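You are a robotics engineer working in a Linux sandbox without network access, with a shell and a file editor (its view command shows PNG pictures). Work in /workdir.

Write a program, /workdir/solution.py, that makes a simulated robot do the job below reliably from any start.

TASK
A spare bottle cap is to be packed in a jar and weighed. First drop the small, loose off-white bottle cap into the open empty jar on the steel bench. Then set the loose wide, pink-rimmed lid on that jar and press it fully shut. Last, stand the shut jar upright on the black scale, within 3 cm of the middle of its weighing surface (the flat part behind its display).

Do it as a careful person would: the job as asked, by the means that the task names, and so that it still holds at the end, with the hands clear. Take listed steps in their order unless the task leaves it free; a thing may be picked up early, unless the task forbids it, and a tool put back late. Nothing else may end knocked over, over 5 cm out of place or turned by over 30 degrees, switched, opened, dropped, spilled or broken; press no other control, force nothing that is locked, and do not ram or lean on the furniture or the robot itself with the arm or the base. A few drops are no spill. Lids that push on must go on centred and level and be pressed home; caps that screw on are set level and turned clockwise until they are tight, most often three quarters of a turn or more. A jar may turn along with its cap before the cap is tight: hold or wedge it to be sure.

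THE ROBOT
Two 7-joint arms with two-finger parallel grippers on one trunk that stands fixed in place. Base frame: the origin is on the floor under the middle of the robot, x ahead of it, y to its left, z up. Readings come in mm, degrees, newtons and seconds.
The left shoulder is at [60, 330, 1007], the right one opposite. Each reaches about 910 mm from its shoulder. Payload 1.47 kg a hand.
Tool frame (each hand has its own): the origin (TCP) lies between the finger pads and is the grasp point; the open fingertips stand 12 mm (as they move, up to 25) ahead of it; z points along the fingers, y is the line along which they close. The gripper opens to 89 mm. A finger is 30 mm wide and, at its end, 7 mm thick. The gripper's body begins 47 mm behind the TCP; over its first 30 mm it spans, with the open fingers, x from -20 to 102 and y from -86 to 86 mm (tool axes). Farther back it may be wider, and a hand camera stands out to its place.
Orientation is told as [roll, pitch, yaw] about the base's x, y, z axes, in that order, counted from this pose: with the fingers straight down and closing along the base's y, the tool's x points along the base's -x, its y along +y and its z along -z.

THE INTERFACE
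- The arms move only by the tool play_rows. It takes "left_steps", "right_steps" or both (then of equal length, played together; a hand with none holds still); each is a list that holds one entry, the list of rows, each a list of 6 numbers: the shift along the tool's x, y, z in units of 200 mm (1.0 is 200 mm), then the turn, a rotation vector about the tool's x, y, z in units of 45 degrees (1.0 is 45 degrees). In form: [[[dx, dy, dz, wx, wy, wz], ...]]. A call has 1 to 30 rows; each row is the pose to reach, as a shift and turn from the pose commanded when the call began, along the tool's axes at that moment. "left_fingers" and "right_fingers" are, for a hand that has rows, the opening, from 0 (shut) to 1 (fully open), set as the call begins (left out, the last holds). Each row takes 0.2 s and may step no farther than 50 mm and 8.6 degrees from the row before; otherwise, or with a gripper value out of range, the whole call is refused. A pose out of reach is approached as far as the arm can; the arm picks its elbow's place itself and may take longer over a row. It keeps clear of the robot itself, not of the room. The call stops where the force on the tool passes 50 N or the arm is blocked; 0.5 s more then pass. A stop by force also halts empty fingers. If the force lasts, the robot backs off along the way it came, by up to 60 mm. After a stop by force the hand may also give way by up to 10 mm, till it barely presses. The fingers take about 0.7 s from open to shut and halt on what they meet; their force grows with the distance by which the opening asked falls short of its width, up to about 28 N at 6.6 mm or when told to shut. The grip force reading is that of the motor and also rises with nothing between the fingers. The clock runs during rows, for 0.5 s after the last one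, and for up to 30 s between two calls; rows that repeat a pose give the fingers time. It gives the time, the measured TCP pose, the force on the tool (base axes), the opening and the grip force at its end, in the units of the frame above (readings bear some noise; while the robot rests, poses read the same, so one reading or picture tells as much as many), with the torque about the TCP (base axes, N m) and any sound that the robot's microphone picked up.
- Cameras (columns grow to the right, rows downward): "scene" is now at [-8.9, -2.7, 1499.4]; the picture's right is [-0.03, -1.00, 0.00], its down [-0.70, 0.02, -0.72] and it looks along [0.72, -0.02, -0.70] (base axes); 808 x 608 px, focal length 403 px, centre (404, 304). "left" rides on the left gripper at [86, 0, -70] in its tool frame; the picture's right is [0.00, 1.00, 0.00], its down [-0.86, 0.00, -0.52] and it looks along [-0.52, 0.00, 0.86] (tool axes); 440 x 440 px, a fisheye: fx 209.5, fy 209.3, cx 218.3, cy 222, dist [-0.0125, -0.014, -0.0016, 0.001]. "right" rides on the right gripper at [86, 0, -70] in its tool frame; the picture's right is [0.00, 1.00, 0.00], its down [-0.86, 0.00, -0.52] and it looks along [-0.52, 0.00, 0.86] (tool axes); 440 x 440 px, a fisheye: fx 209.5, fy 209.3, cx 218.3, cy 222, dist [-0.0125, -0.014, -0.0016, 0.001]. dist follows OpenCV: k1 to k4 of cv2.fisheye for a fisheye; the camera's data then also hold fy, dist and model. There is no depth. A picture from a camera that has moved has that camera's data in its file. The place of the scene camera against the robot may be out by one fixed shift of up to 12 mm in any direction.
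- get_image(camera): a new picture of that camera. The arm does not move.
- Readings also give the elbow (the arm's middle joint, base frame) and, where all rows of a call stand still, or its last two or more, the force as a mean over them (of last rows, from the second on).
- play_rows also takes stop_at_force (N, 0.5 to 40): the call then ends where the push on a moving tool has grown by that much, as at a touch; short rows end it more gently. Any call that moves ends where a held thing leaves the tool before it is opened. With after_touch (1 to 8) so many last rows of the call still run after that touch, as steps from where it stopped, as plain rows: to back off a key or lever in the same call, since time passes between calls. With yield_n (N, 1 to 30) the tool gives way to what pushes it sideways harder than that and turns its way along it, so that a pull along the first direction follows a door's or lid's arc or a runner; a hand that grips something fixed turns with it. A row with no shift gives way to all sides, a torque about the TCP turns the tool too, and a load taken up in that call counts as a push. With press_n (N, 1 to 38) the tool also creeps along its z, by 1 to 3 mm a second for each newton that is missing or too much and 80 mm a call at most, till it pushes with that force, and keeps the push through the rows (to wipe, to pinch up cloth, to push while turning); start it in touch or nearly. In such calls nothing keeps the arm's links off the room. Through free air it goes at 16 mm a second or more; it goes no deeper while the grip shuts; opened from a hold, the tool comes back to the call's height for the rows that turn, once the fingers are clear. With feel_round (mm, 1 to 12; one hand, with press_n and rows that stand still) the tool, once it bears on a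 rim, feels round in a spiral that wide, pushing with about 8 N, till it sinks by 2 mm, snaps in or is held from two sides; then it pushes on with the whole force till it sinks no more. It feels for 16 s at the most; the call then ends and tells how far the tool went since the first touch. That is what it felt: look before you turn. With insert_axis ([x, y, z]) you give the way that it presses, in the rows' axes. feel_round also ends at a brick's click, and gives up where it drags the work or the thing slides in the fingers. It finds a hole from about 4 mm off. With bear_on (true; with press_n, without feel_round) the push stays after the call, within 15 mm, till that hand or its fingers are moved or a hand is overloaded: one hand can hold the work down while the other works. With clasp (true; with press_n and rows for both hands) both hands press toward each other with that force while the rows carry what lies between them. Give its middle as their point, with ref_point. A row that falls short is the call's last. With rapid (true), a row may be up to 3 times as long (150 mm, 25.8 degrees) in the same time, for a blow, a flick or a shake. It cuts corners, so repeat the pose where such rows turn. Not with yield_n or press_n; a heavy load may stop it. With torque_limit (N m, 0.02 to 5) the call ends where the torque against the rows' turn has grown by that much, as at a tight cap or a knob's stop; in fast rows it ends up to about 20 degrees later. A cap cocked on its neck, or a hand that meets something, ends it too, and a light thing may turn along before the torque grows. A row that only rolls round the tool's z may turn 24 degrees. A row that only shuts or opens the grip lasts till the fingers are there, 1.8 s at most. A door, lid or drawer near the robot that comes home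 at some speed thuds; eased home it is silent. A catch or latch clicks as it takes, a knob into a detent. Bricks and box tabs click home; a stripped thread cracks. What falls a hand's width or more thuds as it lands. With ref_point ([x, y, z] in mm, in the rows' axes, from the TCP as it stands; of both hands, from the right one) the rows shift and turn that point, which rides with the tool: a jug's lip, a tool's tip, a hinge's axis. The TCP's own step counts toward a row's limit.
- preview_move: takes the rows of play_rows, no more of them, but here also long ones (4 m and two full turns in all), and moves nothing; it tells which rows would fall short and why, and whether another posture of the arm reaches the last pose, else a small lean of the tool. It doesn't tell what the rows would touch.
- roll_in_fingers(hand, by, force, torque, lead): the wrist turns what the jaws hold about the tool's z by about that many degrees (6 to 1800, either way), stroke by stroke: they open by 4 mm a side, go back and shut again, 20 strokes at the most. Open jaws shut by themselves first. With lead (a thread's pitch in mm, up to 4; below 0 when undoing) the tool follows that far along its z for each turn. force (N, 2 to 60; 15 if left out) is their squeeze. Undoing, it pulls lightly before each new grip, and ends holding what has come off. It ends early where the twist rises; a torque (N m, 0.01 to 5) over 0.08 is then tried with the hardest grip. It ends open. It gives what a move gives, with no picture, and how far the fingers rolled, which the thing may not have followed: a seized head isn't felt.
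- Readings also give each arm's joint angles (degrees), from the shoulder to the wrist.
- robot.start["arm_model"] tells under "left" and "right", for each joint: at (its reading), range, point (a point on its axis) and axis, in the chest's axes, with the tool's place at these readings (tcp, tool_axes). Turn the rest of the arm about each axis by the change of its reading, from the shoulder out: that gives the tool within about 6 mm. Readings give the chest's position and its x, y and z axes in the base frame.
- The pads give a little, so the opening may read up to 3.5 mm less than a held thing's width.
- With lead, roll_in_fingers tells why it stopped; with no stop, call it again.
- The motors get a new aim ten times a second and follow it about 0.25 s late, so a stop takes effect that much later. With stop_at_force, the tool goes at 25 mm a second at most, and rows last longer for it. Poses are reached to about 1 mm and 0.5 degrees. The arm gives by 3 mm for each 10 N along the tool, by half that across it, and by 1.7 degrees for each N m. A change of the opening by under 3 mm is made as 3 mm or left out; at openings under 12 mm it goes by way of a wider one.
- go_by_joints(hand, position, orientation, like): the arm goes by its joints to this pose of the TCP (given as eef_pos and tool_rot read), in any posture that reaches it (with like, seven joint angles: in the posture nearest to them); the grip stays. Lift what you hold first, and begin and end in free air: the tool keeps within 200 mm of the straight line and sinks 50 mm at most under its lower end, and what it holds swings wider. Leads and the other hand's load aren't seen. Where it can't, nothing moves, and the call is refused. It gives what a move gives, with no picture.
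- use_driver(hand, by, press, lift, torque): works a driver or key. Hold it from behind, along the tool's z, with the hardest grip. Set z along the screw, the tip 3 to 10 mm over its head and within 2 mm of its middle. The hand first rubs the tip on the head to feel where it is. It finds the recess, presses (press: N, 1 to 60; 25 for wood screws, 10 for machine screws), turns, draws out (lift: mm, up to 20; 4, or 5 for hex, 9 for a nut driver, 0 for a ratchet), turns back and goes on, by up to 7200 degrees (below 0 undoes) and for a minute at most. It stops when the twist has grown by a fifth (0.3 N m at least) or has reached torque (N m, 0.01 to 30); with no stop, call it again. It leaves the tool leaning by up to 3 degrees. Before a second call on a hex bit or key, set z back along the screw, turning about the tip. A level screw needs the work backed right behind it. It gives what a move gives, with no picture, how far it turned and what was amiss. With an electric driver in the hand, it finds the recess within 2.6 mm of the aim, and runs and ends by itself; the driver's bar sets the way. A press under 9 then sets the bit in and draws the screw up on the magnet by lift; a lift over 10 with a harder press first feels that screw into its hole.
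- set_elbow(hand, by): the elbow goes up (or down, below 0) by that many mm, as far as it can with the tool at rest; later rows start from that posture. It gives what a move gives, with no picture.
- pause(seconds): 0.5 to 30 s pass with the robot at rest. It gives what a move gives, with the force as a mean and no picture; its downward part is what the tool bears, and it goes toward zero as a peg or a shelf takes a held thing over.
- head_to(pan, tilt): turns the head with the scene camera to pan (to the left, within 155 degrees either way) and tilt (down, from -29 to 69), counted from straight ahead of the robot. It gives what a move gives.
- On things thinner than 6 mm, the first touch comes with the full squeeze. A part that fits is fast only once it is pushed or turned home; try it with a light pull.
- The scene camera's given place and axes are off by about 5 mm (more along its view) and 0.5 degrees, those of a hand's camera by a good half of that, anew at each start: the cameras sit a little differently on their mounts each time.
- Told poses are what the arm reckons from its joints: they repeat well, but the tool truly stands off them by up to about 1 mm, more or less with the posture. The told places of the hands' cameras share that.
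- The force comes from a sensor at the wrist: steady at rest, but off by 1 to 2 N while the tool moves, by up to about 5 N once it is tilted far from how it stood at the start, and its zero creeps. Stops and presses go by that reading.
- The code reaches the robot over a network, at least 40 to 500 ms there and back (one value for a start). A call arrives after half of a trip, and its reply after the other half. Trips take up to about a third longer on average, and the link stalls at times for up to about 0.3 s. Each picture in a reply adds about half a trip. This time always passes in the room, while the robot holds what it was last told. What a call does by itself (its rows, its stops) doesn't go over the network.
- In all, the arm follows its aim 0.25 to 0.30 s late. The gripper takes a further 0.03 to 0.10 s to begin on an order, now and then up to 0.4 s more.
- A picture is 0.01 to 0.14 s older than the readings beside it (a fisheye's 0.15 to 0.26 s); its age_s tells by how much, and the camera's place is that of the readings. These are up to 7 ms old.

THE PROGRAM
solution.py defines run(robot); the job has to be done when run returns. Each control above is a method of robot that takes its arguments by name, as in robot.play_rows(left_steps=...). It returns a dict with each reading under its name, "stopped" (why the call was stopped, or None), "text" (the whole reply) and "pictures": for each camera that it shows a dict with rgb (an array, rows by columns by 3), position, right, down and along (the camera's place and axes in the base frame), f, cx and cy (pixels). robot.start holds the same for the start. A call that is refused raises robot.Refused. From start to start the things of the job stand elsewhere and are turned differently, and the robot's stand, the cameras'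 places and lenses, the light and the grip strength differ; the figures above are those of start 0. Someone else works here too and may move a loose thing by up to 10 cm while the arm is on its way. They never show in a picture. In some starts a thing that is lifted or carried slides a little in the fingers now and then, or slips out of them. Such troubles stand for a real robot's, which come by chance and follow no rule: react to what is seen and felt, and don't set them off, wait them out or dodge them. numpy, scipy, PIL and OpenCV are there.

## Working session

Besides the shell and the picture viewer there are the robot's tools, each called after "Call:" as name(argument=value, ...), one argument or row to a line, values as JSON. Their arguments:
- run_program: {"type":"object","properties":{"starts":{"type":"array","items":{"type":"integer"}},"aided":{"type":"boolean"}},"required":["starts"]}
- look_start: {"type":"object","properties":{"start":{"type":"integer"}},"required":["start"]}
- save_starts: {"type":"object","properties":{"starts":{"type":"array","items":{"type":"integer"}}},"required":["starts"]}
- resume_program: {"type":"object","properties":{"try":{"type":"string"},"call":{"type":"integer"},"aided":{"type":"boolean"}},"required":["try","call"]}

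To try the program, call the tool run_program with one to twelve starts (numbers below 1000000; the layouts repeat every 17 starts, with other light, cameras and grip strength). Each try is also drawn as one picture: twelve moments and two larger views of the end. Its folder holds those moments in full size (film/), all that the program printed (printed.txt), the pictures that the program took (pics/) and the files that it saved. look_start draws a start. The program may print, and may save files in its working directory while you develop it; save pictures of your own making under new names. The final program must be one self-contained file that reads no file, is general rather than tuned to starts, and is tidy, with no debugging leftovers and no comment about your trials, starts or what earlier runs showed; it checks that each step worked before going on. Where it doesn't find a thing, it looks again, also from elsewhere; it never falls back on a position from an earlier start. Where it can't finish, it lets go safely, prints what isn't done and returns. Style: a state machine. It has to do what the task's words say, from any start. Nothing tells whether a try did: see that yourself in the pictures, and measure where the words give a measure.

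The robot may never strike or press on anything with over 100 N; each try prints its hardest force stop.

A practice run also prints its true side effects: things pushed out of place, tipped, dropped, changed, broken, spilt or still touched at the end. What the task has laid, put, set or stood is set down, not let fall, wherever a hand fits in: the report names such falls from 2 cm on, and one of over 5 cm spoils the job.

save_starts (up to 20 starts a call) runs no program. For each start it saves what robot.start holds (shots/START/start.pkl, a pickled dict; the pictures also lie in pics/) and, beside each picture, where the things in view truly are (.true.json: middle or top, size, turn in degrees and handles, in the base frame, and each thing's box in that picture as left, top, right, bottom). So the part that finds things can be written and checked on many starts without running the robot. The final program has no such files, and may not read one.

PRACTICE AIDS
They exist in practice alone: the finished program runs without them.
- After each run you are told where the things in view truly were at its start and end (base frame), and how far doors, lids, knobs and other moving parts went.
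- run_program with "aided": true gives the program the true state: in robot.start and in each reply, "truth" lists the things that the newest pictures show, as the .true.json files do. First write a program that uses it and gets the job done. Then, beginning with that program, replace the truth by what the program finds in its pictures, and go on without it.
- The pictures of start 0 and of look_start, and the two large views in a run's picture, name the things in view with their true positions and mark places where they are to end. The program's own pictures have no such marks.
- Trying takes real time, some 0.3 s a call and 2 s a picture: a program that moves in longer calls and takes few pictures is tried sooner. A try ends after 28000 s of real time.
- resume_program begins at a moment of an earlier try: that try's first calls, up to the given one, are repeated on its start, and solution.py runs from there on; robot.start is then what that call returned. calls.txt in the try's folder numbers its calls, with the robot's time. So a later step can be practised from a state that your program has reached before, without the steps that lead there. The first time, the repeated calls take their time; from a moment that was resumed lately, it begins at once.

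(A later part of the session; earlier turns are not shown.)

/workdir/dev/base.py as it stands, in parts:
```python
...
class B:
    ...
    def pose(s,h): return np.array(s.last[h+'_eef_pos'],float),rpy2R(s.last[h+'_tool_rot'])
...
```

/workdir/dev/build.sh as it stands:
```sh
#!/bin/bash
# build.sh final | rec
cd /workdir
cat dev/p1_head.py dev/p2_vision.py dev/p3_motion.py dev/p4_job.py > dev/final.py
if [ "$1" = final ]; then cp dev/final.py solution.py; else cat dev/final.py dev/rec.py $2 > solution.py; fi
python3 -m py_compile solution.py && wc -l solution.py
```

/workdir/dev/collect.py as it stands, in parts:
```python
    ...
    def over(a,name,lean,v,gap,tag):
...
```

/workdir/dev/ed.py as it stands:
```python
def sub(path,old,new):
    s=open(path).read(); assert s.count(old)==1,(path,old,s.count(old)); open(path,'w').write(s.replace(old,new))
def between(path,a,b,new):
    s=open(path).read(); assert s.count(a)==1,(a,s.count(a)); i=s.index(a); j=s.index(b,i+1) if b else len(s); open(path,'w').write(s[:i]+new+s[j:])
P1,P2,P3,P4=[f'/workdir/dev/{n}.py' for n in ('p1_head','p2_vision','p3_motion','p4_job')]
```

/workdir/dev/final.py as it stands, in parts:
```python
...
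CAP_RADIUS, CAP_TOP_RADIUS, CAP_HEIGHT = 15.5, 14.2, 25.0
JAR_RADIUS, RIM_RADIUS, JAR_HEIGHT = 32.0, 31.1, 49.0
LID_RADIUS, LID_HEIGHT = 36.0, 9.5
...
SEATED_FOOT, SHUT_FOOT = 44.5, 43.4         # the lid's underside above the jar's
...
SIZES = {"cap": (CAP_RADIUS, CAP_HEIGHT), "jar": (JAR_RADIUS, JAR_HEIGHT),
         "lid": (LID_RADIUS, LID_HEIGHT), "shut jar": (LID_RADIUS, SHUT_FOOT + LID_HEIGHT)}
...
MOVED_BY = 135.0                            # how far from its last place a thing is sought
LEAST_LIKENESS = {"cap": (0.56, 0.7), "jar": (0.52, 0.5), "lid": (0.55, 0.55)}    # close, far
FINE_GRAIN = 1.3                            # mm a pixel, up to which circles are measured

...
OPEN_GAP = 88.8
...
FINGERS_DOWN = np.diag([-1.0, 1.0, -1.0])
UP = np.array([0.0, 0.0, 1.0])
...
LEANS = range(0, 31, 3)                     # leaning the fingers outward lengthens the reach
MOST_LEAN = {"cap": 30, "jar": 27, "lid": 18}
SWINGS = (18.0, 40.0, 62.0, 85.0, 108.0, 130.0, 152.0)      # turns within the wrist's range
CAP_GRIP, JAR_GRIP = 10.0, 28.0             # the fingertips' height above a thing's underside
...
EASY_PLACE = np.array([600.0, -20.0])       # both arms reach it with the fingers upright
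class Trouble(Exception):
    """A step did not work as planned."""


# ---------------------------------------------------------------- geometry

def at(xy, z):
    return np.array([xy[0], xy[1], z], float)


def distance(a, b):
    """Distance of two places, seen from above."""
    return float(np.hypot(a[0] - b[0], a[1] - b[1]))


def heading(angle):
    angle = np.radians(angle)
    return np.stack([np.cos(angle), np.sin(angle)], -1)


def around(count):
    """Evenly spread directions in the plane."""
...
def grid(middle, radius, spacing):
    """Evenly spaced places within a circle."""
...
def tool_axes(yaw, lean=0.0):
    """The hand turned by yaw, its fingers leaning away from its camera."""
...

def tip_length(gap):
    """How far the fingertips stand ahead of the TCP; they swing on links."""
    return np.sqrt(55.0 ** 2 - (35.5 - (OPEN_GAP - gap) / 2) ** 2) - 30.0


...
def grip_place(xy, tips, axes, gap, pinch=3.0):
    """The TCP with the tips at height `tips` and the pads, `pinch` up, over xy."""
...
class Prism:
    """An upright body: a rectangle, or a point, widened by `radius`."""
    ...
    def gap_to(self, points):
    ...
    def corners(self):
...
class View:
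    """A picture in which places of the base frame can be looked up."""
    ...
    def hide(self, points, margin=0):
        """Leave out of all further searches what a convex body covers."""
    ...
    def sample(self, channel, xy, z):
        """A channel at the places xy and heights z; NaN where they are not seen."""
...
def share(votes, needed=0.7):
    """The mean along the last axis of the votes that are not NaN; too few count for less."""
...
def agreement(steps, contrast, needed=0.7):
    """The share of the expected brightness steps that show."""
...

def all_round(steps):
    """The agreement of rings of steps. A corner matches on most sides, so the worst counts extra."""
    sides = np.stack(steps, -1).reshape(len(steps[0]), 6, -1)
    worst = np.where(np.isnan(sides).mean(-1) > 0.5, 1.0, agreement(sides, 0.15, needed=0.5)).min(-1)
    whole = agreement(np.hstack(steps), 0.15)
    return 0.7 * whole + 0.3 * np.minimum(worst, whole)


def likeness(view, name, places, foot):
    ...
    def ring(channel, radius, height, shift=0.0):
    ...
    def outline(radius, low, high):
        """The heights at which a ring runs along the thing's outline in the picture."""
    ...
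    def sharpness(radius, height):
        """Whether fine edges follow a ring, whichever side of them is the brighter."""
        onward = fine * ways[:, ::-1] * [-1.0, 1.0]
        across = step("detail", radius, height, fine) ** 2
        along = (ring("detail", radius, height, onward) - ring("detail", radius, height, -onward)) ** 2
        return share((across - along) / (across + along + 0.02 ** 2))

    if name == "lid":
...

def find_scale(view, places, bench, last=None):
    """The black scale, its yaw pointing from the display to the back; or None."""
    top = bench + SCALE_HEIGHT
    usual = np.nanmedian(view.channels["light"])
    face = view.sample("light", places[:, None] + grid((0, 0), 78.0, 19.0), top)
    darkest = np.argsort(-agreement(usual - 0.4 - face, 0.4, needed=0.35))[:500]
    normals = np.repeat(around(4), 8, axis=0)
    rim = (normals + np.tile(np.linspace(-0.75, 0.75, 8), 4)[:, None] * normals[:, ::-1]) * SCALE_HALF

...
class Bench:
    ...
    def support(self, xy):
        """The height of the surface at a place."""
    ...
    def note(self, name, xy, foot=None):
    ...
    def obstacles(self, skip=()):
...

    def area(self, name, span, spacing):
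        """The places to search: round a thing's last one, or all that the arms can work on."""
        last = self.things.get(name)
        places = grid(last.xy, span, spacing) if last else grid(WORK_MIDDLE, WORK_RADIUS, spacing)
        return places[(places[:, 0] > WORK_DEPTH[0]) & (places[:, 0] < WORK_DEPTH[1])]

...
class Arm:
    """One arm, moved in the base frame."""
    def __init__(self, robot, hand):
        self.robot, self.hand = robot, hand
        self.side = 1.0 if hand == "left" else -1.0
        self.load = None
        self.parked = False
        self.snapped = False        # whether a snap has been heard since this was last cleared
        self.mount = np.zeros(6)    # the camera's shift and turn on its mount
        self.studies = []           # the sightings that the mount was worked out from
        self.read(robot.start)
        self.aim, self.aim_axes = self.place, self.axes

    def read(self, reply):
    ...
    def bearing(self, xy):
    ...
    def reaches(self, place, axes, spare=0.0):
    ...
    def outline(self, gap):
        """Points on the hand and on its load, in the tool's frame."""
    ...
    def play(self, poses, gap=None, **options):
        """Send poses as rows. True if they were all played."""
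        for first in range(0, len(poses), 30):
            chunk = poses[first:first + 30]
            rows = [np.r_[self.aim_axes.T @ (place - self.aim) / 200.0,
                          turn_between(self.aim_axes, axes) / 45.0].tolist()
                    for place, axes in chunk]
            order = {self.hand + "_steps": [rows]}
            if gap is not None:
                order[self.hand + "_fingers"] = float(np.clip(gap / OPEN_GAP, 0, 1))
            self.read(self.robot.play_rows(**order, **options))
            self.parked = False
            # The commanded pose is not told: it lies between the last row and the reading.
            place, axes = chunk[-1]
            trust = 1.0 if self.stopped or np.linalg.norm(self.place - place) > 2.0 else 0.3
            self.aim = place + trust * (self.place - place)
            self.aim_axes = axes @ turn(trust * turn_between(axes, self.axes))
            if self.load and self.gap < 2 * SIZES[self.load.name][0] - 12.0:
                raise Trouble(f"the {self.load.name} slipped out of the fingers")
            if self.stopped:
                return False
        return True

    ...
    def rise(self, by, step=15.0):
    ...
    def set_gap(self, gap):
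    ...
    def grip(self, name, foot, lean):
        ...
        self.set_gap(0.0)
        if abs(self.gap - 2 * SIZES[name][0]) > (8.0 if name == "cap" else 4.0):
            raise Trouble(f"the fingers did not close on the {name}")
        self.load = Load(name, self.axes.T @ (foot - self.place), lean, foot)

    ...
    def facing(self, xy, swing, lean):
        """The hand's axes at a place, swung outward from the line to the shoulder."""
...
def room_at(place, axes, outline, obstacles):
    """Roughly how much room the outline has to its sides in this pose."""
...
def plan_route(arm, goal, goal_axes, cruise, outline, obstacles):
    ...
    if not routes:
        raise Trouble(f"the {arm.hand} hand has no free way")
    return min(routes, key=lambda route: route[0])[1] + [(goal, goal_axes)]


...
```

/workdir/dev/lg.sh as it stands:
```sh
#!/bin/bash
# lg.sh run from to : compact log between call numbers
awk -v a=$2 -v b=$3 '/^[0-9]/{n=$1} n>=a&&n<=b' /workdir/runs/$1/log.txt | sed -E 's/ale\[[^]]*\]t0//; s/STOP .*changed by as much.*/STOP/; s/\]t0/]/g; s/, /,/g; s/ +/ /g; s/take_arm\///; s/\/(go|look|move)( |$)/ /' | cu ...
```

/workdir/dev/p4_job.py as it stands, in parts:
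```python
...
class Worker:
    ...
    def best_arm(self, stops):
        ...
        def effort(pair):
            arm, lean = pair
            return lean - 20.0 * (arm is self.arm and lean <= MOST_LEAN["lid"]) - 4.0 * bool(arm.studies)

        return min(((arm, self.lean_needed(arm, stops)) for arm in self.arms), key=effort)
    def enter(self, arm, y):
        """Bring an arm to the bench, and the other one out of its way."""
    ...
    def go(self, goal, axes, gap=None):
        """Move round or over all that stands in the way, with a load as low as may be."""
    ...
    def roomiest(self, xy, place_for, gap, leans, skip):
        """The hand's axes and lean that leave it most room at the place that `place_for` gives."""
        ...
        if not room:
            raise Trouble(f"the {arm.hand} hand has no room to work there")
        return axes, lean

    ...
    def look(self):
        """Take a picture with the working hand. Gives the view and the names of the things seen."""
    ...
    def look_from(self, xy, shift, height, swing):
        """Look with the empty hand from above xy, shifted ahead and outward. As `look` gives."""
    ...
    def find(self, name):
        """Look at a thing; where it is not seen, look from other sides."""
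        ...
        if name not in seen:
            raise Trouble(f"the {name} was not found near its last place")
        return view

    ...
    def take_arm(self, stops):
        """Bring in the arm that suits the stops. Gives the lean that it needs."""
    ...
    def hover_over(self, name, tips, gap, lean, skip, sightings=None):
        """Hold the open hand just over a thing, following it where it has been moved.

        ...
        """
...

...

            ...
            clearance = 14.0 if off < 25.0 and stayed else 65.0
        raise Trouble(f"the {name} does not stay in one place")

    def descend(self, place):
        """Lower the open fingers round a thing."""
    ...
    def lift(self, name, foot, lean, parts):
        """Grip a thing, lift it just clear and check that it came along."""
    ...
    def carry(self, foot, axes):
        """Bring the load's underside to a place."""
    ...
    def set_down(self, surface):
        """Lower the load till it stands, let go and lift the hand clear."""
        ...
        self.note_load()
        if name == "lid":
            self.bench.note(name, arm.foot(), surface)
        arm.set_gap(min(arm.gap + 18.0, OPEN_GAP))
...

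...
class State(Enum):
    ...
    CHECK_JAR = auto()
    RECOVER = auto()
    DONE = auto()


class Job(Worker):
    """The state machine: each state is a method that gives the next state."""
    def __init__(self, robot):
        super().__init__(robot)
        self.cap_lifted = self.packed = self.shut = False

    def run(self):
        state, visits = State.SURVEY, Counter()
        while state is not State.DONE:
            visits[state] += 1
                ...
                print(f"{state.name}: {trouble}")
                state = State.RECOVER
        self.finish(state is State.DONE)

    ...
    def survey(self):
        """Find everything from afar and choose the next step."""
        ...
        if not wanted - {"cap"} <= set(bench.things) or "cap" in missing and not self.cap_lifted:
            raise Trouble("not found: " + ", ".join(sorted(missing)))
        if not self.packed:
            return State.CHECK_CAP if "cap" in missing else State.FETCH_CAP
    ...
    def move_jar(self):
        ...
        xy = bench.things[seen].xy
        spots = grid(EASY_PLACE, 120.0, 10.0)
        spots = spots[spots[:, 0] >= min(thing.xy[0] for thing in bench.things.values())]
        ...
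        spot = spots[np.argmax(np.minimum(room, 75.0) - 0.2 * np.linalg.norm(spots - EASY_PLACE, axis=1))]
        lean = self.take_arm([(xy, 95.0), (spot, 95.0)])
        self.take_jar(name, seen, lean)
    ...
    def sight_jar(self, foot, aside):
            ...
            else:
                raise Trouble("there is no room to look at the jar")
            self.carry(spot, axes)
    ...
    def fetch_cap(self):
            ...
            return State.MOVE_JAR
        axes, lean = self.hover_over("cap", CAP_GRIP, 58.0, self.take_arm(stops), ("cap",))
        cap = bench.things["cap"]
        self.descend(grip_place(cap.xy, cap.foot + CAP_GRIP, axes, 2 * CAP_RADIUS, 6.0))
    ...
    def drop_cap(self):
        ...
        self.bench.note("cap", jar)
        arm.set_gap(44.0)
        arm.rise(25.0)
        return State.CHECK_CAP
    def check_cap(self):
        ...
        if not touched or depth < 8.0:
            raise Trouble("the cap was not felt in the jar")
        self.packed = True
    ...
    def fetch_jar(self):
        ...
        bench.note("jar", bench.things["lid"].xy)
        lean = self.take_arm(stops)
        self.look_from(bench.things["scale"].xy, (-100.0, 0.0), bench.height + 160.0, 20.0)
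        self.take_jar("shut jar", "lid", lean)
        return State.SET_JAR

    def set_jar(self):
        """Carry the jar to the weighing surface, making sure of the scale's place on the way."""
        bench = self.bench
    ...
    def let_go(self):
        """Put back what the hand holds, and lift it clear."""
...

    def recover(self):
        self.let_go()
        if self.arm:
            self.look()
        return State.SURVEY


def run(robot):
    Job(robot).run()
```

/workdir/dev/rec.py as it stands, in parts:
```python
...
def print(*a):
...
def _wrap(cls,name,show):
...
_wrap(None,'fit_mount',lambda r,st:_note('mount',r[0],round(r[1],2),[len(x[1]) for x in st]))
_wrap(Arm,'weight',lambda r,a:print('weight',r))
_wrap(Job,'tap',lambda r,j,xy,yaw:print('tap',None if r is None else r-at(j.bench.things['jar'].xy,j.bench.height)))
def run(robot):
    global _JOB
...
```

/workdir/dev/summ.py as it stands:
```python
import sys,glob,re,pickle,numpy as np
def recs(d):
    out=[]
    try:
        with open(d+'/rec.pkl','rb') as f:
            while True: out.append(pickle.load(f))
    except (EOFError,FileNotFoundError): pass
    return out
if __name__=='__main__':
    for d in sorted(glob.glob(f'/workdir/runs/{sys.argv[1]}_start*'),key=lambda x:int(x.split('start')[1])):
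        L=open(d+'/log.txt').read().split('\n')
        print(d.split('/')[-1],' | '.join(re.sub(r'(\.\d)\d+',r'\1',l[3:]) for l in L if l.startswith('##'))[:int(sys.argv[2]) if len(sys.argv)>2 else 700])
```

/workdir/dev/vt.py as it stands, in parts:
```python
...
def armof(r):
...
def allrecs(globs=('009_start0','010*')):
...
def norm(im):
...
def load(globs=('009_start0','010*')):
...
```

```bash
cd /workdir; cat > /tmp/fallen.py <<'E'
def unit(vectors):
    return vectors / (np.linalg.norm(vectors, axis=-1, keepdims=True) + 1e-9)


def outline_likeness(view, channel, middles, axes, radius, height, reach):
    """How well the outlines of cylinders show, all with the same axes."""
    axis, ways = axes[:, 2], around(24) @ axes[:, :2].T
    sight = view.eye - middles[:, None]
    ends = -np.sign(np.sum(sight * ways, -1, keepdims=True) * (sight @ axis)[..., None])
    count = 2 * int(height / radius * 2.5 + 0.5)
    flanks = np.resize([1.0, -1.0], count)[:, None] * unit(np.cross(axis, sight))
    spokes = np.hstack([radius * ways + ends * height / 2 * axis,
                        radius * flanks + np.linspace(-0.35, 0.35, count)[:, None] * height * axis])
    out = unit(np.cross(np.vstack([np.cross(axis, ways), np.tile(axis, (count, 1))]), sight - spokes))
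    out *= np.sign(np.sum(out * spokes, -1, keepdims=True))

    def step(way):
        inner, outer = (middles[:, None] + spokes + side * reach * way for side in (-1, 1))
        return view.sample(channel, inner[..., :2], inner[..., 2]) - view.sample(channel, outer[..., :2], outer[..., 2])

    if channel == "pink":
        return agreement(step(out), 0.25)
    across, along = step(out) ** 2, step(np.cross(out, unit(sight - spokes))) ** 2
    return share((across - along) / (across + along + 0.02 ** 2))


PARTS = {"cap": [("detail", 15.0, 0.0, 25.0)], "lid": [("pink", LID_RADIUS, 0.0, LID_HEIGHT)],
         "shut jar": [("pink", LID_RADIUS, SHUT_FOOT, LID_HEIGHT), ("detail", JAR_RADIUS-1, 0.0, SHUT_FOOT)]}
TILTS = {"cap": (90.0,), "lid": (20.0, 35., 50.0, 65.0), "shut jar": (15.0, 30.0, 45.0, 82.0)}


def find_fallen(views, name, xy, bench):
    radius, length = SIZES[name]

    def match(places, tilt, yaw, reach):
        axes = tool_axes(yaw, tilt) @ FINGERS_DOWN
        middles = np.c_[places, np.full(len(places), bench + radius * np.sin(np.radians(tilt)) + length / 2 * np.cos(np.radians(tilt)))]
        scores = np.mean([outline_likeness(view, channel, middles + (foot + (height - length) / 2) * axes[:, 2], axes, size, height, reach * (1.8 if channel == "pink" else 1.0))
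                          for view in views for channel, size, foot, height in PARTS[name]], axis=0)
        return scores.max(), middles[np.argmax(scores)], tilt, yaw

    def best(found):
        return max(found, key=lambda entry: entry[0])
    places = grid(xy, 90.0, 3.0 if name=='cap' else 4.)
    _, middle, tilt, yaw = best(match(places, tilt, yaw, 1.8) for tilt in TILTS[name] for yaw in range(0, 180 if name=='cap' else 360, 15))
    return best(match(grid(middle, 4.0, 1.0), tilt + by, yaw + turned, 1.3) for by in (-6, -3, 0, 3, 6) for turned in range(-8, 9, 4))
E
cat > /tmp/t.py <<'E'
exec(open('/workdir/dev/vt.py').read()); exec(open('/tmp/fallen.py').read())
for s,sets,name,xy in (('132',[(151,153,155),(129,155,157),(129,)],'shut jar',(625,128)),('133',[(85,110,112),(105,108,110),(85,)],'lid',(632,-26)),('135',[(37,45,47),(37,),(47,)],'cap',(636,-126)),('137',[(36,61,65),(44,73,75),(36,),(65,)],'cap',(594,-59)),('131',[(34,41)],'cap',(609,-111)),('130',[(21,23)],'cap',(560,-260))):
    R={r['n']:r for r in allrecs((f'017_start{s}',))}
    for ns in sets:
        V=[]
        for n in ns:
            if n not in R: n=min(R,key=lambda m:abs(m-n))
            a=armof(R[n]); a.mount=R[n]['mount']; V.append(View(R[n]['pic'],a))
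        t=time.time(); r=find_fallen(V,name,np.array(xy,float),880.)
        print(s,ns,name,round(r[0],2),r[1],r[2:],round(time.time()-t,1))
E
python3 /tmp/t.py
```

```text
132 (151, 153, 155) shut jar 0.59 [628.  110.  918.2] (85.0, 266) 10.5
132 (129, 155, 157) shut jar 0.58 [629.  110.  918.2] (85.0, 266) 10.6
132 (129,) shut jar 0.66 [628.  111.  918.2] (85.0, 266) 3.6
133 (85, 110, 112) lid 0.72 [627.  -27.  912.5] (56.0, 105) 3.2
133 (105, 108, 110) lid 0.87 [629.  -27.  911.6] (53.0, 101) 3.0
133 (85,) lid 0.91 [630.  -23.  912.5] (56.0, 105) 1.0
135 (37, 45, 47) cap 0.66 [ 578.  -193.   896.7] (84.0, 124) 1.5
135 (37,) cap 0.68 [ 579.  -191.   894.1] (96.0, 71) 0.5
135 (47,) cap 0.77 [ 624.  -135.   894.8] (93.0, 105) 0.5
137 (36, 61, 65) cap 0.51 [ 573.  -144.   896.7] (84.0, -4) 1.8
137 (44, 73, 75) cap 0.6 [ 580.  -143.   896.7] (84.0, 112) 1.9
137 (36,) cap 0.74 [ 573.  -144.   896.1] (87.0, 4) 0.6
137 (65,) cap 0.72 [ 574.  -146.   895.5] (90.0, -4) 0.6
131 (34, 41) cap 0.69 [ 608.  -110.   896.7] (84.0, -4) 1.0
130 (21, 23) cap 0.64 [ 570.  -280.   896.1] (87.0, 94) 1.3
```

```bash
cd /workdir; cat > /tmp/t.py <<'E'
exec(open('/workdir/dev/vt.py').read()); exec(open('/tmp/fallen.py').read())
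RR=load(('017_start135','017_start137','017_start131','017_start130'))
for s,sets,name,xy in (('135',[(37,45,47),(37,),(45,),(47,)],'cap',(636,-126)),('137',[(36,61,65),(44,73,75),(36,),(65,),(61,),(75,)],'cap',(594,-59)),('131',[(34,41),(52,59,61)],'cap',(609,-111)),('130',[(20,22),(36,38,44)],'cap',(580,-200))):
    R={r['n']:r for r in RR if r['start'].endswith(s) and r['cam']!='scene'}
    for ns in sets:
        V=[]
        for n in ns:
            if n not in R: n=min(R,key=lambda m:abs(m-n))
            a=armof(R[n]); a.mount=R[n]['mount']; v=View(R[n]['pic'],a); T=R[n]['T']
            v.hide(Prism(T['lid'][:2],36,880,889.5).corners(),1); v.hide(Prism(T['used cream jar'][:2],32,880,929).corners(),1)
            V.append(v)
        t=time.time(); r=find_fallen(V,name,np.array(xy,float),880.)
        for v in V: v.hide(Prism(T['aloe gel cap'][:2],21,880,911).corners(),1)
        r2=find_fallen(V,name,np.array(xy,float),880.)
        print(s,ns,name,round(r[0],2),r[1],r[2:],T['aloe gel cap'],'| without',round(r2[0],2),r2[1])
E
python3 /tmp/t.py
```

```text
135 (37, 45, 47) cap 0.77 [ 627.  -132.   895.5] (90.0, 101) [ 624. -130.  895.] | without 0.36 [ 584.  -170.   896.7]
135 (37,) cap 0.76 [ 627.  -132.   896.1] (87.0, 101) [ 624. -130.  895.] | without 0.41 [655.  -62.  896.7]
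135 (45,) cap 0.78 [ 624.  -136.   894.1] (96.0, 86) [ 624. -130.  895.] | without 0.47 [ 590.  -173.   896.1]
135 (47,) cap 0.79 [ 623.  -134.   895.5] (90.0, -4) [ 624. -130.  895.] | without 0.43 [718.  -99.  894.1]
137 (36, 61, 65) cap 0.61 [603.  -67.  894.8] (93.0, 113) [600. -62. 895.] | without 0.32 [579.    1.  896.1]
137 (44, 73, 75) cap 0.58 [603.  -67.  894.8] (93.0, 113) [600. -62. 895.] | without 0.25 [588.    6.  896.1]
137 (36,) cap 0.71 [602.  -67.  894.1] (96.0, 26) [600. -62. 895.] | without 0.49 [580.    1.  895.5]
137 (65,) cap 0.71 [601.  -67.  894.1] (96.0, 30) [600. -62. 895.] | without 0.37 [604.  -96.  894.1]
137 (61,) cap 0.52 [601.  -63.  894.1] (96.0, 113) [600. -62. 895.] | without 0.48 [587.    1.  894.8]
137 (75,) cap 0.45 [612.  -32.  895.5] (90.0, 4) [600. -62. 895.] | without 0.45 [612.  -32.  895.5]
131 (34, 41) cap 0.69 [ 608.  -110.   896.7] (84.0, -4) [ 609. -110.  889.] | without 0.26 [ 633.  -150.   895.5]
131 (52, 59, 61) cap 0.23 [647.  -39.  895.5] (90.0, 135) [551.   9. 893.] | without 0.23 [647.  -39.  895.5]
130 (20, 22) cap 0.6 [ 569.  -282.   895.5] (90.0, 101) [ 570. -287.  889.] | without 0.26 [ 598.  -229.   896.1]
130 (36, 38, 44) cap 0.28 [ 517.  -174.   894.1] (96.0, 90) [591. -94. 893.] | without 0.28 [ 517.  -174.   894.1]
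```

```bash
cd /workdir; grep -E "PIC|saw" runs/017_start134/log.txt | head -24 | sed -E 's/^([0-9]+) [^ ]* PIC [a-z]+.*jar(\[[^]]*\]).*/\1 true\2/; s/^([0-9]+) [^ ]* PIC .*/\1 -/; s/.*saw.*(jar\[[^]]*\]).*/ saw \1/; s/.*saw.*missed.*/ missed/' | paste - - | tr '\n' '|'; echo; for r in 015_start111 016_start126; do grep -E "PIC|saw" runs/$r/log.txt | head -22 | sed -E 's/^([0-9]+) [^ ]* PIC .*/\1/; s/.*saw.*(jar\[[^]]*\]).*/ \1/; s/.*saw.*missed.*(j[-0-9.]+).*/ missed \1/; s/.*saw.*missed.*/ missed/' | paste - - | tr '\n' '|'; echo; done; dev/lg.sh 017_start131 137 146 200
```

```text
5 true[591, 64, 905]	 saw jar[587.5  59.1]|8 true[591, 64, 905]	 saw jar[593.4  67.7]|9 true[591, 64, 905]	 saw jar[593.3  67.5]|11 true[591, 64, 905]	 saw jar[592.9  69.5]|13 true[591, 64, 905]	 saw jar[593.7  68.4]|15 true[591, 64, 905]	 missed|17 true[666, 22, 905]	 missed|19 true[678, 16, 905]	 missed|21 true[678, 16, 905]	 missed|23 true[678, 16, 905]	 missed|28 true[678, 16, 905]	 missed|35 true[678, 16, 905]	 missed|
4	 jar[611. -18.]|7	 missed j0.62|8	 missed j0.58|10	 jar[603.6 -28.2]|12	 jar[602.4 -27.8]|14	 jar[608.5 -27.1]|16	 missed j0.33|18	 missed j0.43|20	 missed j0.24|22	 missed j0.28|27	 missed j0.24|
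4	 jar[669.5  32.5]|7	 jar[675.1  39.5]|8	 jar[675.   39.4]|10	 jar[673.8  40.3]|12	 jar[674.9  40.7]|14	 jar[677.6  40.3]|16	 missed j0.41|18	 missed j0.49|20	 missed j0.25|22	 missed j0.21|27	 missed j0.25|
137 set_jar/carry/go/_play t176.0 l [589.9,170.8,961.9] [-0.2,-0.1,1.9] F[-0.1,-0.3,-0.7] g71.5 
## INJECT shut jar [590. 171. 916.]
138 set_jar/carry/go/_play t177.0 l [594.4,190.1,962.7] [-0.3,-0.2,4.0] F[-0.2,-0.5,1.9] g88.0 
139 set_jar/carry/go/_play t178.6 l [596.3,188.7,974.8] [-0.2,-0.9,4.0] F[0.9,-0.9,17.0] g0.0 
140 set_jar/carry/go/_play t179.4 l [596.2,188.7,974.7] [-0.1,-0.9,4.0] F[0.8,-0.2,16.6] g0.0 
## SET_JAR: the shut jar slipped out of the fingers
141 recover/let_go/rise/move/_play t180.6 l [594.1,189.9,977.1] [0.1,0.0,4.0] F[0.4,0.0,-0.1] g0.0 STOP ): the held thing left the tool; the commanded pose is now the measured one 
## RECOVER: the left hand did not get where it was sent
142 recover/let_go/rise/move/_play t181.6 l [594.0,190.0,989.7] [0.1,-0.1,4.0] F[0.1,-0.1,-0.4] g0.0 
143 recover/let_go/set_gap/_play t182.9 l [594.1,190.0,989.7] [0.1,-0.1,4.0] F[0.1,-0.4,-0.7] g88.8 
144 recover PIC left cap[596,168,911] lid[599,174,946] jar[599,174,923] 
 saw lid[598.6 174.8]h62.0t0.2 scale[598.7 189.1] missed ['jar'] l0.12 l0.87 l0.12 l0.31
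145 survey/overviews/leave/go/_play t186.0 l [420.4,190.1,1140.3] [0.1,0.0,8.6] F[-0.1,-0.5,-0.3] g88.8 
146 survey/overviews/leave/park t188.0 l [329.6,400.3,1200.2] [-0.1,0.0,39.9] F[0.0,0.0,-0.3] g88.8 
```

```bash
cd /workdir; cp -r dev /tmp/dev_before_fallen; cat > /tmp/e.py <<'E'
exec(open('/workdir/dev/ed.py').read())
sub(P1,'''    """A step did not work as planned."""
''','''    """A step did not work as planned."""


class NoRoom(Trouble):
    """The hand cannot get at a place."""


class Lost(Trouble):
    """A thing is not where, or not as, it should be; it may have fallen over."""

    def __init__(self, name, how):
        super().__init__(f"the {name} {how}")
        self.name = name
''')
sub(P1,'''FINE_GRAIN = 1.3 ''','''FALLEN_TILTS = {"cap": (0.0, 90.0), "lid": (20.0, 35.0, 50.0, 65.0), "shut jar": (15.0, 30.0, 45.0, 82.0)}
CYLINDERS = {"cap": [("detail", CAP_RADIUS - 0.5, 0.0, CAP_HEIGHT)],     # channel, radius, foot, height
             "lid": [("pink", LID_RADIUS, 0.0, LID_HEIGHT)],
             "shut jar": [("pink", LID_RADIUS, SHUT_FOOT, LID_HEIGHT), ("detail", RIM_RADIUS, 0.0, SHUT_FOOT)]}
FINE_GRAIN = 1.3 ''')
sub(P1,'''def heading(angle):''','''def unit(vectors):
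    return vectors / (np.linalg.norm(vectors, axis=-1, keepdims=True) + 1e-9)


def heading(angle):''')
sub(P1,'''def tip_length(gap):''','''def tilted_up(yaw, tilt):
    """The axis of a thing that a hand at this yaw sets upright by leaning as much as it tilts."""
    return -tool_axes(yaw, tilt)[:, 2]


def tip_length(gap):''')
sub(P2,'''def find_scale(view,''','''def outline_likeness(view, channel, middles, axis, radius, height, reach):
    """How well the outline of a cylinder along any axis shows, round each of the middles."""
    sight = view.eye - middles[:, None]
    across = unit(np.cross(axis, [0.6, 0.64, 0.48]))
    ways = around(24) @ np.array([across, np.cross(axis, across)])
    ends = -np.sign(np.sum(sight * ways, -1) * (sight @ axis))[..., None] * height / 2
    count = 2 * round(2.5 * height / radius)
    flanks = np.resize([1.0, -1.0], (count, 1)) * unit(np.cross(axis, sight))
    spokes = np.hstack([radius * ways + ends * axis,
                        radius * flanks + np.linspace(-0.35, 0.35, count)[:, None] * height * axis])
    out = unit(np.cross(np.vstack([np.cross(axis, ways), [axis] * count]), sight - spokes))
    out *= np.sign(np.sum(out * spokes, -1, keepdims=True))

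    def step(way):
        inner, outer = (middles[:, None] + spokes + by * way for by in (-reach, reach))
        return (view.sample(channel, inner[..., :2], inner[..., 2])
                - view.sample(channel, outer[..., :2], outer[..., 2]))

    if channel == "pink":
        return agreement(step(1.8 * out), 0.25)
    return edge_share(step(out), step(np.cross(out, unit(sight - spokes))))


def find_fallen(views, name, xy, span, bench):
    """The best match over all views for a thing lying anyhow: (likeness, middle, yaw, tilt)."""
    radius, length = SIZES[name]
    grain = max(1.0, np.mean([view.grain(at(xy, bench)) for view in views]))

    def match(places, yaw, tilt, reach):
        axis = tilted_up(yaw, tilt)
        z = bench + radius * np.hypot(*axis[:2]) + length / 2 * abs(axis[2])
        middles = np.c_[places, np.full(len(places), z)]
        scores = np.mean([outline_likeness(view, channel, middles + (foot + (height - length) / 2) * axis,
                                           axis, size, height, reach * grain)
                          for view in views for channel, size, foot, height in CYLINDERS[name]], axis=0)
        return scores.max(), middles[np.argmax(scores)], yaw, tilt

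    def best(matches):
        return max(matches, key=lambda found: found[0])

    places = grid(xy, span, (3.0 if name == "cap" else 4.5) * grain)
    _, middle, yaw, tilt = best(match(places, yaw, tilt, 1.8) for tilt in FALLEN_TILTS[name]
                                for yaw in range(0, 360 if tilt else 1, 18))
    return best(match(grid(middle, 5.0, 1.0), yaw + turned, tilt + more, 1.3)
                for turned in range(-9, 10, 3) for more in range(-6, 7, 3))


def find_scale(view,''')
sub(P2,'''def all_round(steps):''','''def edge_share(across, along):
    """Whether brightness changes across an edge rather than along it, whichever side is brighter."""
    return share((across ** 2 - along ** 2) / (across ** 2 + along ** 2 + 0.02 ** 2))


def all_round(steps):''')
between(P2,'''        """Whether fine edges follow a ring''','''    if name == "lid":
        return all_round''','''        onward = fine * ways[:, ::-1] * [-1.0, 1.0]
        return edge_share(step("detail", radius, height, fine),
                          ring("detail", radius, height, onward) - ring("detail", radius, height, -onward))

''')
sub(P2,'''    def area(self, name, span, spacing):''','''    def free_place(self, skip):
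        """A place with room all round that both arms reach well, not nearer the edge than the rest."""
        others = self.obstacles(skip)
        spots = grid(EASY_PLACE, 140.0, 10.0)
        spots = spots[spots[:, 0] >= self.things["scale"].xy[0] - 90.0]
        room = np.min([other.gap_to(spots) for other in others], axis=0)
        return spots[np.argmax(np.minimum(room, 75.0) - 0.2 * np.linalg.norm(spots - EASY_PLACE, axis=1))]

    def area(self, name, span, spacing):''')
sub(P3,'''raise Trouble(f"the {self.load.name} slipped out of the fingers")''','''raise Lost(self.load.name, "slipped out of the fingers")''')
sub(P3,'''        self.parked = False
        self.snapped''','''        self.parked = False
        self.failures = 0           # how often its work has gone wrong
        self.snapped''')
sub(P3,'''raise Trouble(f"the {arm.hand} hand has no free way")''','''raise NoRoom(f"the {arm.hand} hand has no free way")''')
sub(P3,'''(8.0 if name == "cap" else 4.0):
            raise Trouble(f"the fingers did not close on the {name}")''','''(10.0 if name == "cap" else 4.0):
            raise Lost(name, "was not between the fingers")''')
sub(P4,'''            return lean - 20.0 * (arm is self.arm and lean <= MOST_LEAN["lid"]) - 4.0 * bool(arm.studies)
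''','''            at_work = arm is self.arm and lean <= MOST_LEAN["lid"]
            return lean - 20.0 * at_work - 4.0 * bool(arm.studies) + 8.0 * max(arm.failures - 1, 0)
''')
sub(P4,'''raise Trouble(f"the {arm.hand} hand has no room to work there")''','''raise NoRoom(f"the {arm.hand} hand has no room to work there")''')
sub(P4,'''raise Trouble(f"the {name} was not found near its last place")''','''raise Lost(name, "was not found near its last place")''')
sub(P4,'''raise Trouble(f"the {name} does not stay in one place")''','''raise Lost(name, "is not seen in one steady place")''')
sub(P4,'''raise Trouble("there is no room to look at the jar")''','''raise NoRoom("there is no room to look at the jar")''')
sub(P4,'''raise Trouble("the cap was not felt in the jar")''','''raise Lost("cap", "was not felt in the jar")''')
sub(P4,'''            raise Trouble("not found: " + ", ".join(sorted(missing)))
''','''            raise Trouble("not found: " + ", ".join(sorted(missing)))
''')
between(P4,'''        spots = grid(EASY_PLACE, 120.0, 10.0)''','''        lean = self.take_arm([(xy, 95.0), (spot, 95.0)])''','''        spot = bench.free_place(("jar", seen))
''')
sub(P4,'''        axes, lean = self.hover_over("cap", CAP_GRIP, 58.0, self.take_arm(stops), ("cap",))
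''','''        lean = self.take_arm(stops)
        self.look_from(stops[1][0], (0.0, 0.0), bench.height + 130.0, 20.0)
        self.find("jar")
        if distance(stops[1][0], bench.things["jar"].xy) > 30.0:
            return State.FETCH_CAP
        axes, lean = self.hover_over("cap", CAP_GRIP, 58.0, lean, ("cap",))
''')
sub(P4,"        arm.set_gap(44.0)\n","        arm.set_gap(arm.gap + 15.0)\n")
sub(P4,"    RECOVER = auto()\n","    RECOVER = auto()\n    FIND_FALLEN = auto()\n    TAKE_FALLEN_CAP = auto()\n    SET_UPRIGHT = auto()\n")
sub(P4,'''        self.cap_lifted = self.packed = self.shut = False
''','''        self.cap_lifted = self.packed = self.shut = False
        self.trouble = None         # what went wrong last
        self.fallen = None          # the name, middle, yaw and tilt of a thing that has fallen
        self.search_span = MOVED_BY
''')
sub(P4,'''                state = State.RECOVER
''','''                self.trouble, state = trouble, State.RECOVER
''')
between(P4,"    def recover(self):","def run(robot):",'''    def recover(self):
        self.let_go()
        if self.arm:
            self.arm.failures += 1
            self.look()
            if isinstance(self.trouble, Lost):
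                return State.FIND_FALLEN
            if isinstance(self.trouble, NoRoom) and self.arm.failures % 2:
                return State.MOVE_JAR
        return State.SURVEY

    def find_fallen(self):
        """Look from all sides at the place where a thing was lost, to see how it lies."""
        bench = self.bench
        part = "lid" if self.trouble.name == "shut jar" else self.trouble.name
        name = "shut jar" if part == "lid" and self.shut else part
        if name not in FALLEN_TILTS or part not in bench.things:
            return State.SURVEY
        xy, views = bench.things[part].xy, []
        for shift, swing in (((0.0, -70.0), 20.0), ((20.0, 0.0), 20.0), ((0.0, 70.0), 20.0), ((0.0, 0.0), 120.0)):
            view, _ = self.look_from(xy, shift, bench.height + 60.0 + self.search_span / 2, swing)
            if view and part == "lid" and bench.label and bench.label[0].tilt() < 12.0:
                return State.SURVEY
            if view:
                views.append(View(view.lens, self.arm))
                for other in bench.obstacles(("cap",)) if name == "cap" else ():
                    views[-1].hide(other.corners(), 1)
        if len(views) < 2:
            return State.SURVEY
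        score, *pose = find_fallen(views, name, xy, self.search_span, bench.height)
        if score < 0.45:
            self.search_span = min(self.search_span + 70.0, 2 * MOVED_BY)
            return State.SURVEY
        self.fallen = name, *pose
        bench.note(part, pose[0], bench.height + SHUT_FOOT * (name == "shut jar"))
        return State.TAKE_FALLEN_CAP if name == "cap" else State.SET_UPRIGHT

    def take_fallen_cap(self):
        """Take the cap as it lies; it fits into the jar either way up."""
        bench, gap = self.bench, 64.0
        xy = bench.things["cap"].xy
        needed = self.take_arm([(xy, 65.0), (bench.things["jar"].xy, 105.0)])

        def grip(axes):
            return grip_place(xy, bench.height + 13.0, axes, 2 * CAP_RADIUS, 6.0)

        axes, _ = self.roomiest(xy, grip, gap, LEANS, ("cap", "lid"))
        self.go(grip(axes) + 45.0 * UP, axes, gap)
        self.descend(grip(axes))
        self.lift("cap", at(xy, bench.height), needed, ("cap",))
        return State.DROP_CAP

    def set_upright(self):
        """Take the fallen lid or jar by the lid's rim, turn it up and set it down at a free place."""
        bench = self.bench
        name, middle, yaw, tilt = self.fallen
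        axis, length = tilted_up(yaw, tilt), SIZES[name][1]
        rim, parts = middle + max(length / 2 - LID_HEIGHT, 0.0) * axis, {"lid", name.split()[-1]}
        options = []
        for arm in self.arms:
            for lean in range(-12, 19, 6):
                axes = tool_axes(yaw, lean)
                place = grip_place(rim, max(rim[2] - 12.0, bench.support(rim) + 3.0), axes, 2 * LID_RADIUS, 12.0)
                swing = arm.side * (yaw - arm.bearing(rim)) % 360.0
                room = room_at(place, axes, arm.outline(OPEN_GAP), bench.obstacles(parts))
                if room and 12.0 < swing < 205.0 and lean + tilt < 92.0 and arm.reaches(place + 50.0 * UP, axes):
                    options.append((room - 0.5 * abs(lean + max(tilt - 70.0, 0.0)), arm, place, axes, lean))
        if not options:
            raise Trouble(f"neither hand can get at the fallen {name}")
        _, arm, place, axes, lean = max(options, key=lambda option: option[0])
        self.enter(arm, rim[1])
        self.go(place + 60.0 * UP, axes, OPEN_GAP)
        self.descend(place)
        self.lift(name, middle - length / 2 * axis, lean + tilt, parts)
        arm.rise(25.0)
        # Turned only most of the way, it rocks upright by itself.
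        spot = bench.free_place(parts)
        axes = arm.facing(spot, SWINGS[0], min(arm.load.lean, 52.0 if name == "lid" else 60.0))
        self.carry(at(spot, bench.height + 35.0), axes)
        self.set_down(bench.height)
        return State.SURVEY


''')
sub('/workdir/dev/rec.py',"_wrap(Arm,'weight'","_wrap(None,'find_fallen',lambda r,v,n,*a:print('fallen',n,len(v),round(float(r[0]),2),*r[1:]))\n_wrap(Arm,'weight'")
E
python3 /tmp/e.py; cat > /tmp/nasty.py <<'E'
E
cat > dev/fault.py <<'E'
# ---- practice only: let go of loads near the jar's rim or the scale's edge
_RNG=np.random.default_rng(); _FAULT={}
_WHICH=globals().get('_WHICH',('cap','lid','shut jar'))
_play0=Arm.play
def _due(self,p,a):
    name=self.load.name; foot=p+a@self.load.foot; T=_JOB.bench.things
    if name=='shut jar': return T['scale'].gap_to(foot)<_FAULT.setdefault(name,_RNG.uniform(15,55))
    return 'jar' in T and distance(foot,T['jar'].xy)<_FAULT.setdefault(name,_RNG.uniform(35,72))
def _play(self,poses,gap=None,**o):
    if self.load and self.load.name in _WHICH and not o and gap is None and _FAULT.get(self.load.name)!=-1 and len(poses)>2:
        for i,(p,a) in enumerate(poses):
            if _due(self,p,a):
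                _FAULT[self.load.name]=-1
                if i: _play0(self,poses[:i])
                load,self.load=self.load,None
                print('INJECT',load.name,(self.place+self.axes@load.foot).round())
                _play0(self,poses[i:i+3],min(self.gap+16,OPEN_GAP))
                _play0(self,[(self.aim+15*UP,self.aim_axes)])
                _play0(self,[(self.aim,self.aim_axes)],0.0)
                self.load=load
                return _play0(self,[(self.aim,self.aim_axes)])
    return _play0(self,poses,gap,**o)
Arm.play=_play
E
dev/build.sh rec dev/fault.py
cat > dev/fl.sh <<'E'
#!/bin/bash
python3 /workdir/dev/flow.py "$@" | sed -E 's/<tap [^>]*>/t/g; s/The shut jar stands on the scale./OK/; s/survey@1 fetch_cap@[56] r+ //; s/recover@[0-9]+ survey@[0-9]+/R/g; s/slipped out of the fingers/slip/g; s/was not found near its last place/nf/g; s/<[A-Z_]+: (the )?/</g; s/  +/ /g; s/\.( |\])/\1/g; s/ (check_cap|drop_cap|press_lid|check_jar|recover)@[0-9]+//g;s/_start/_/' | cut -c1-${W:-900}
E
chmod +x dev/fl.sh
```

```text
1647 solution.py
```

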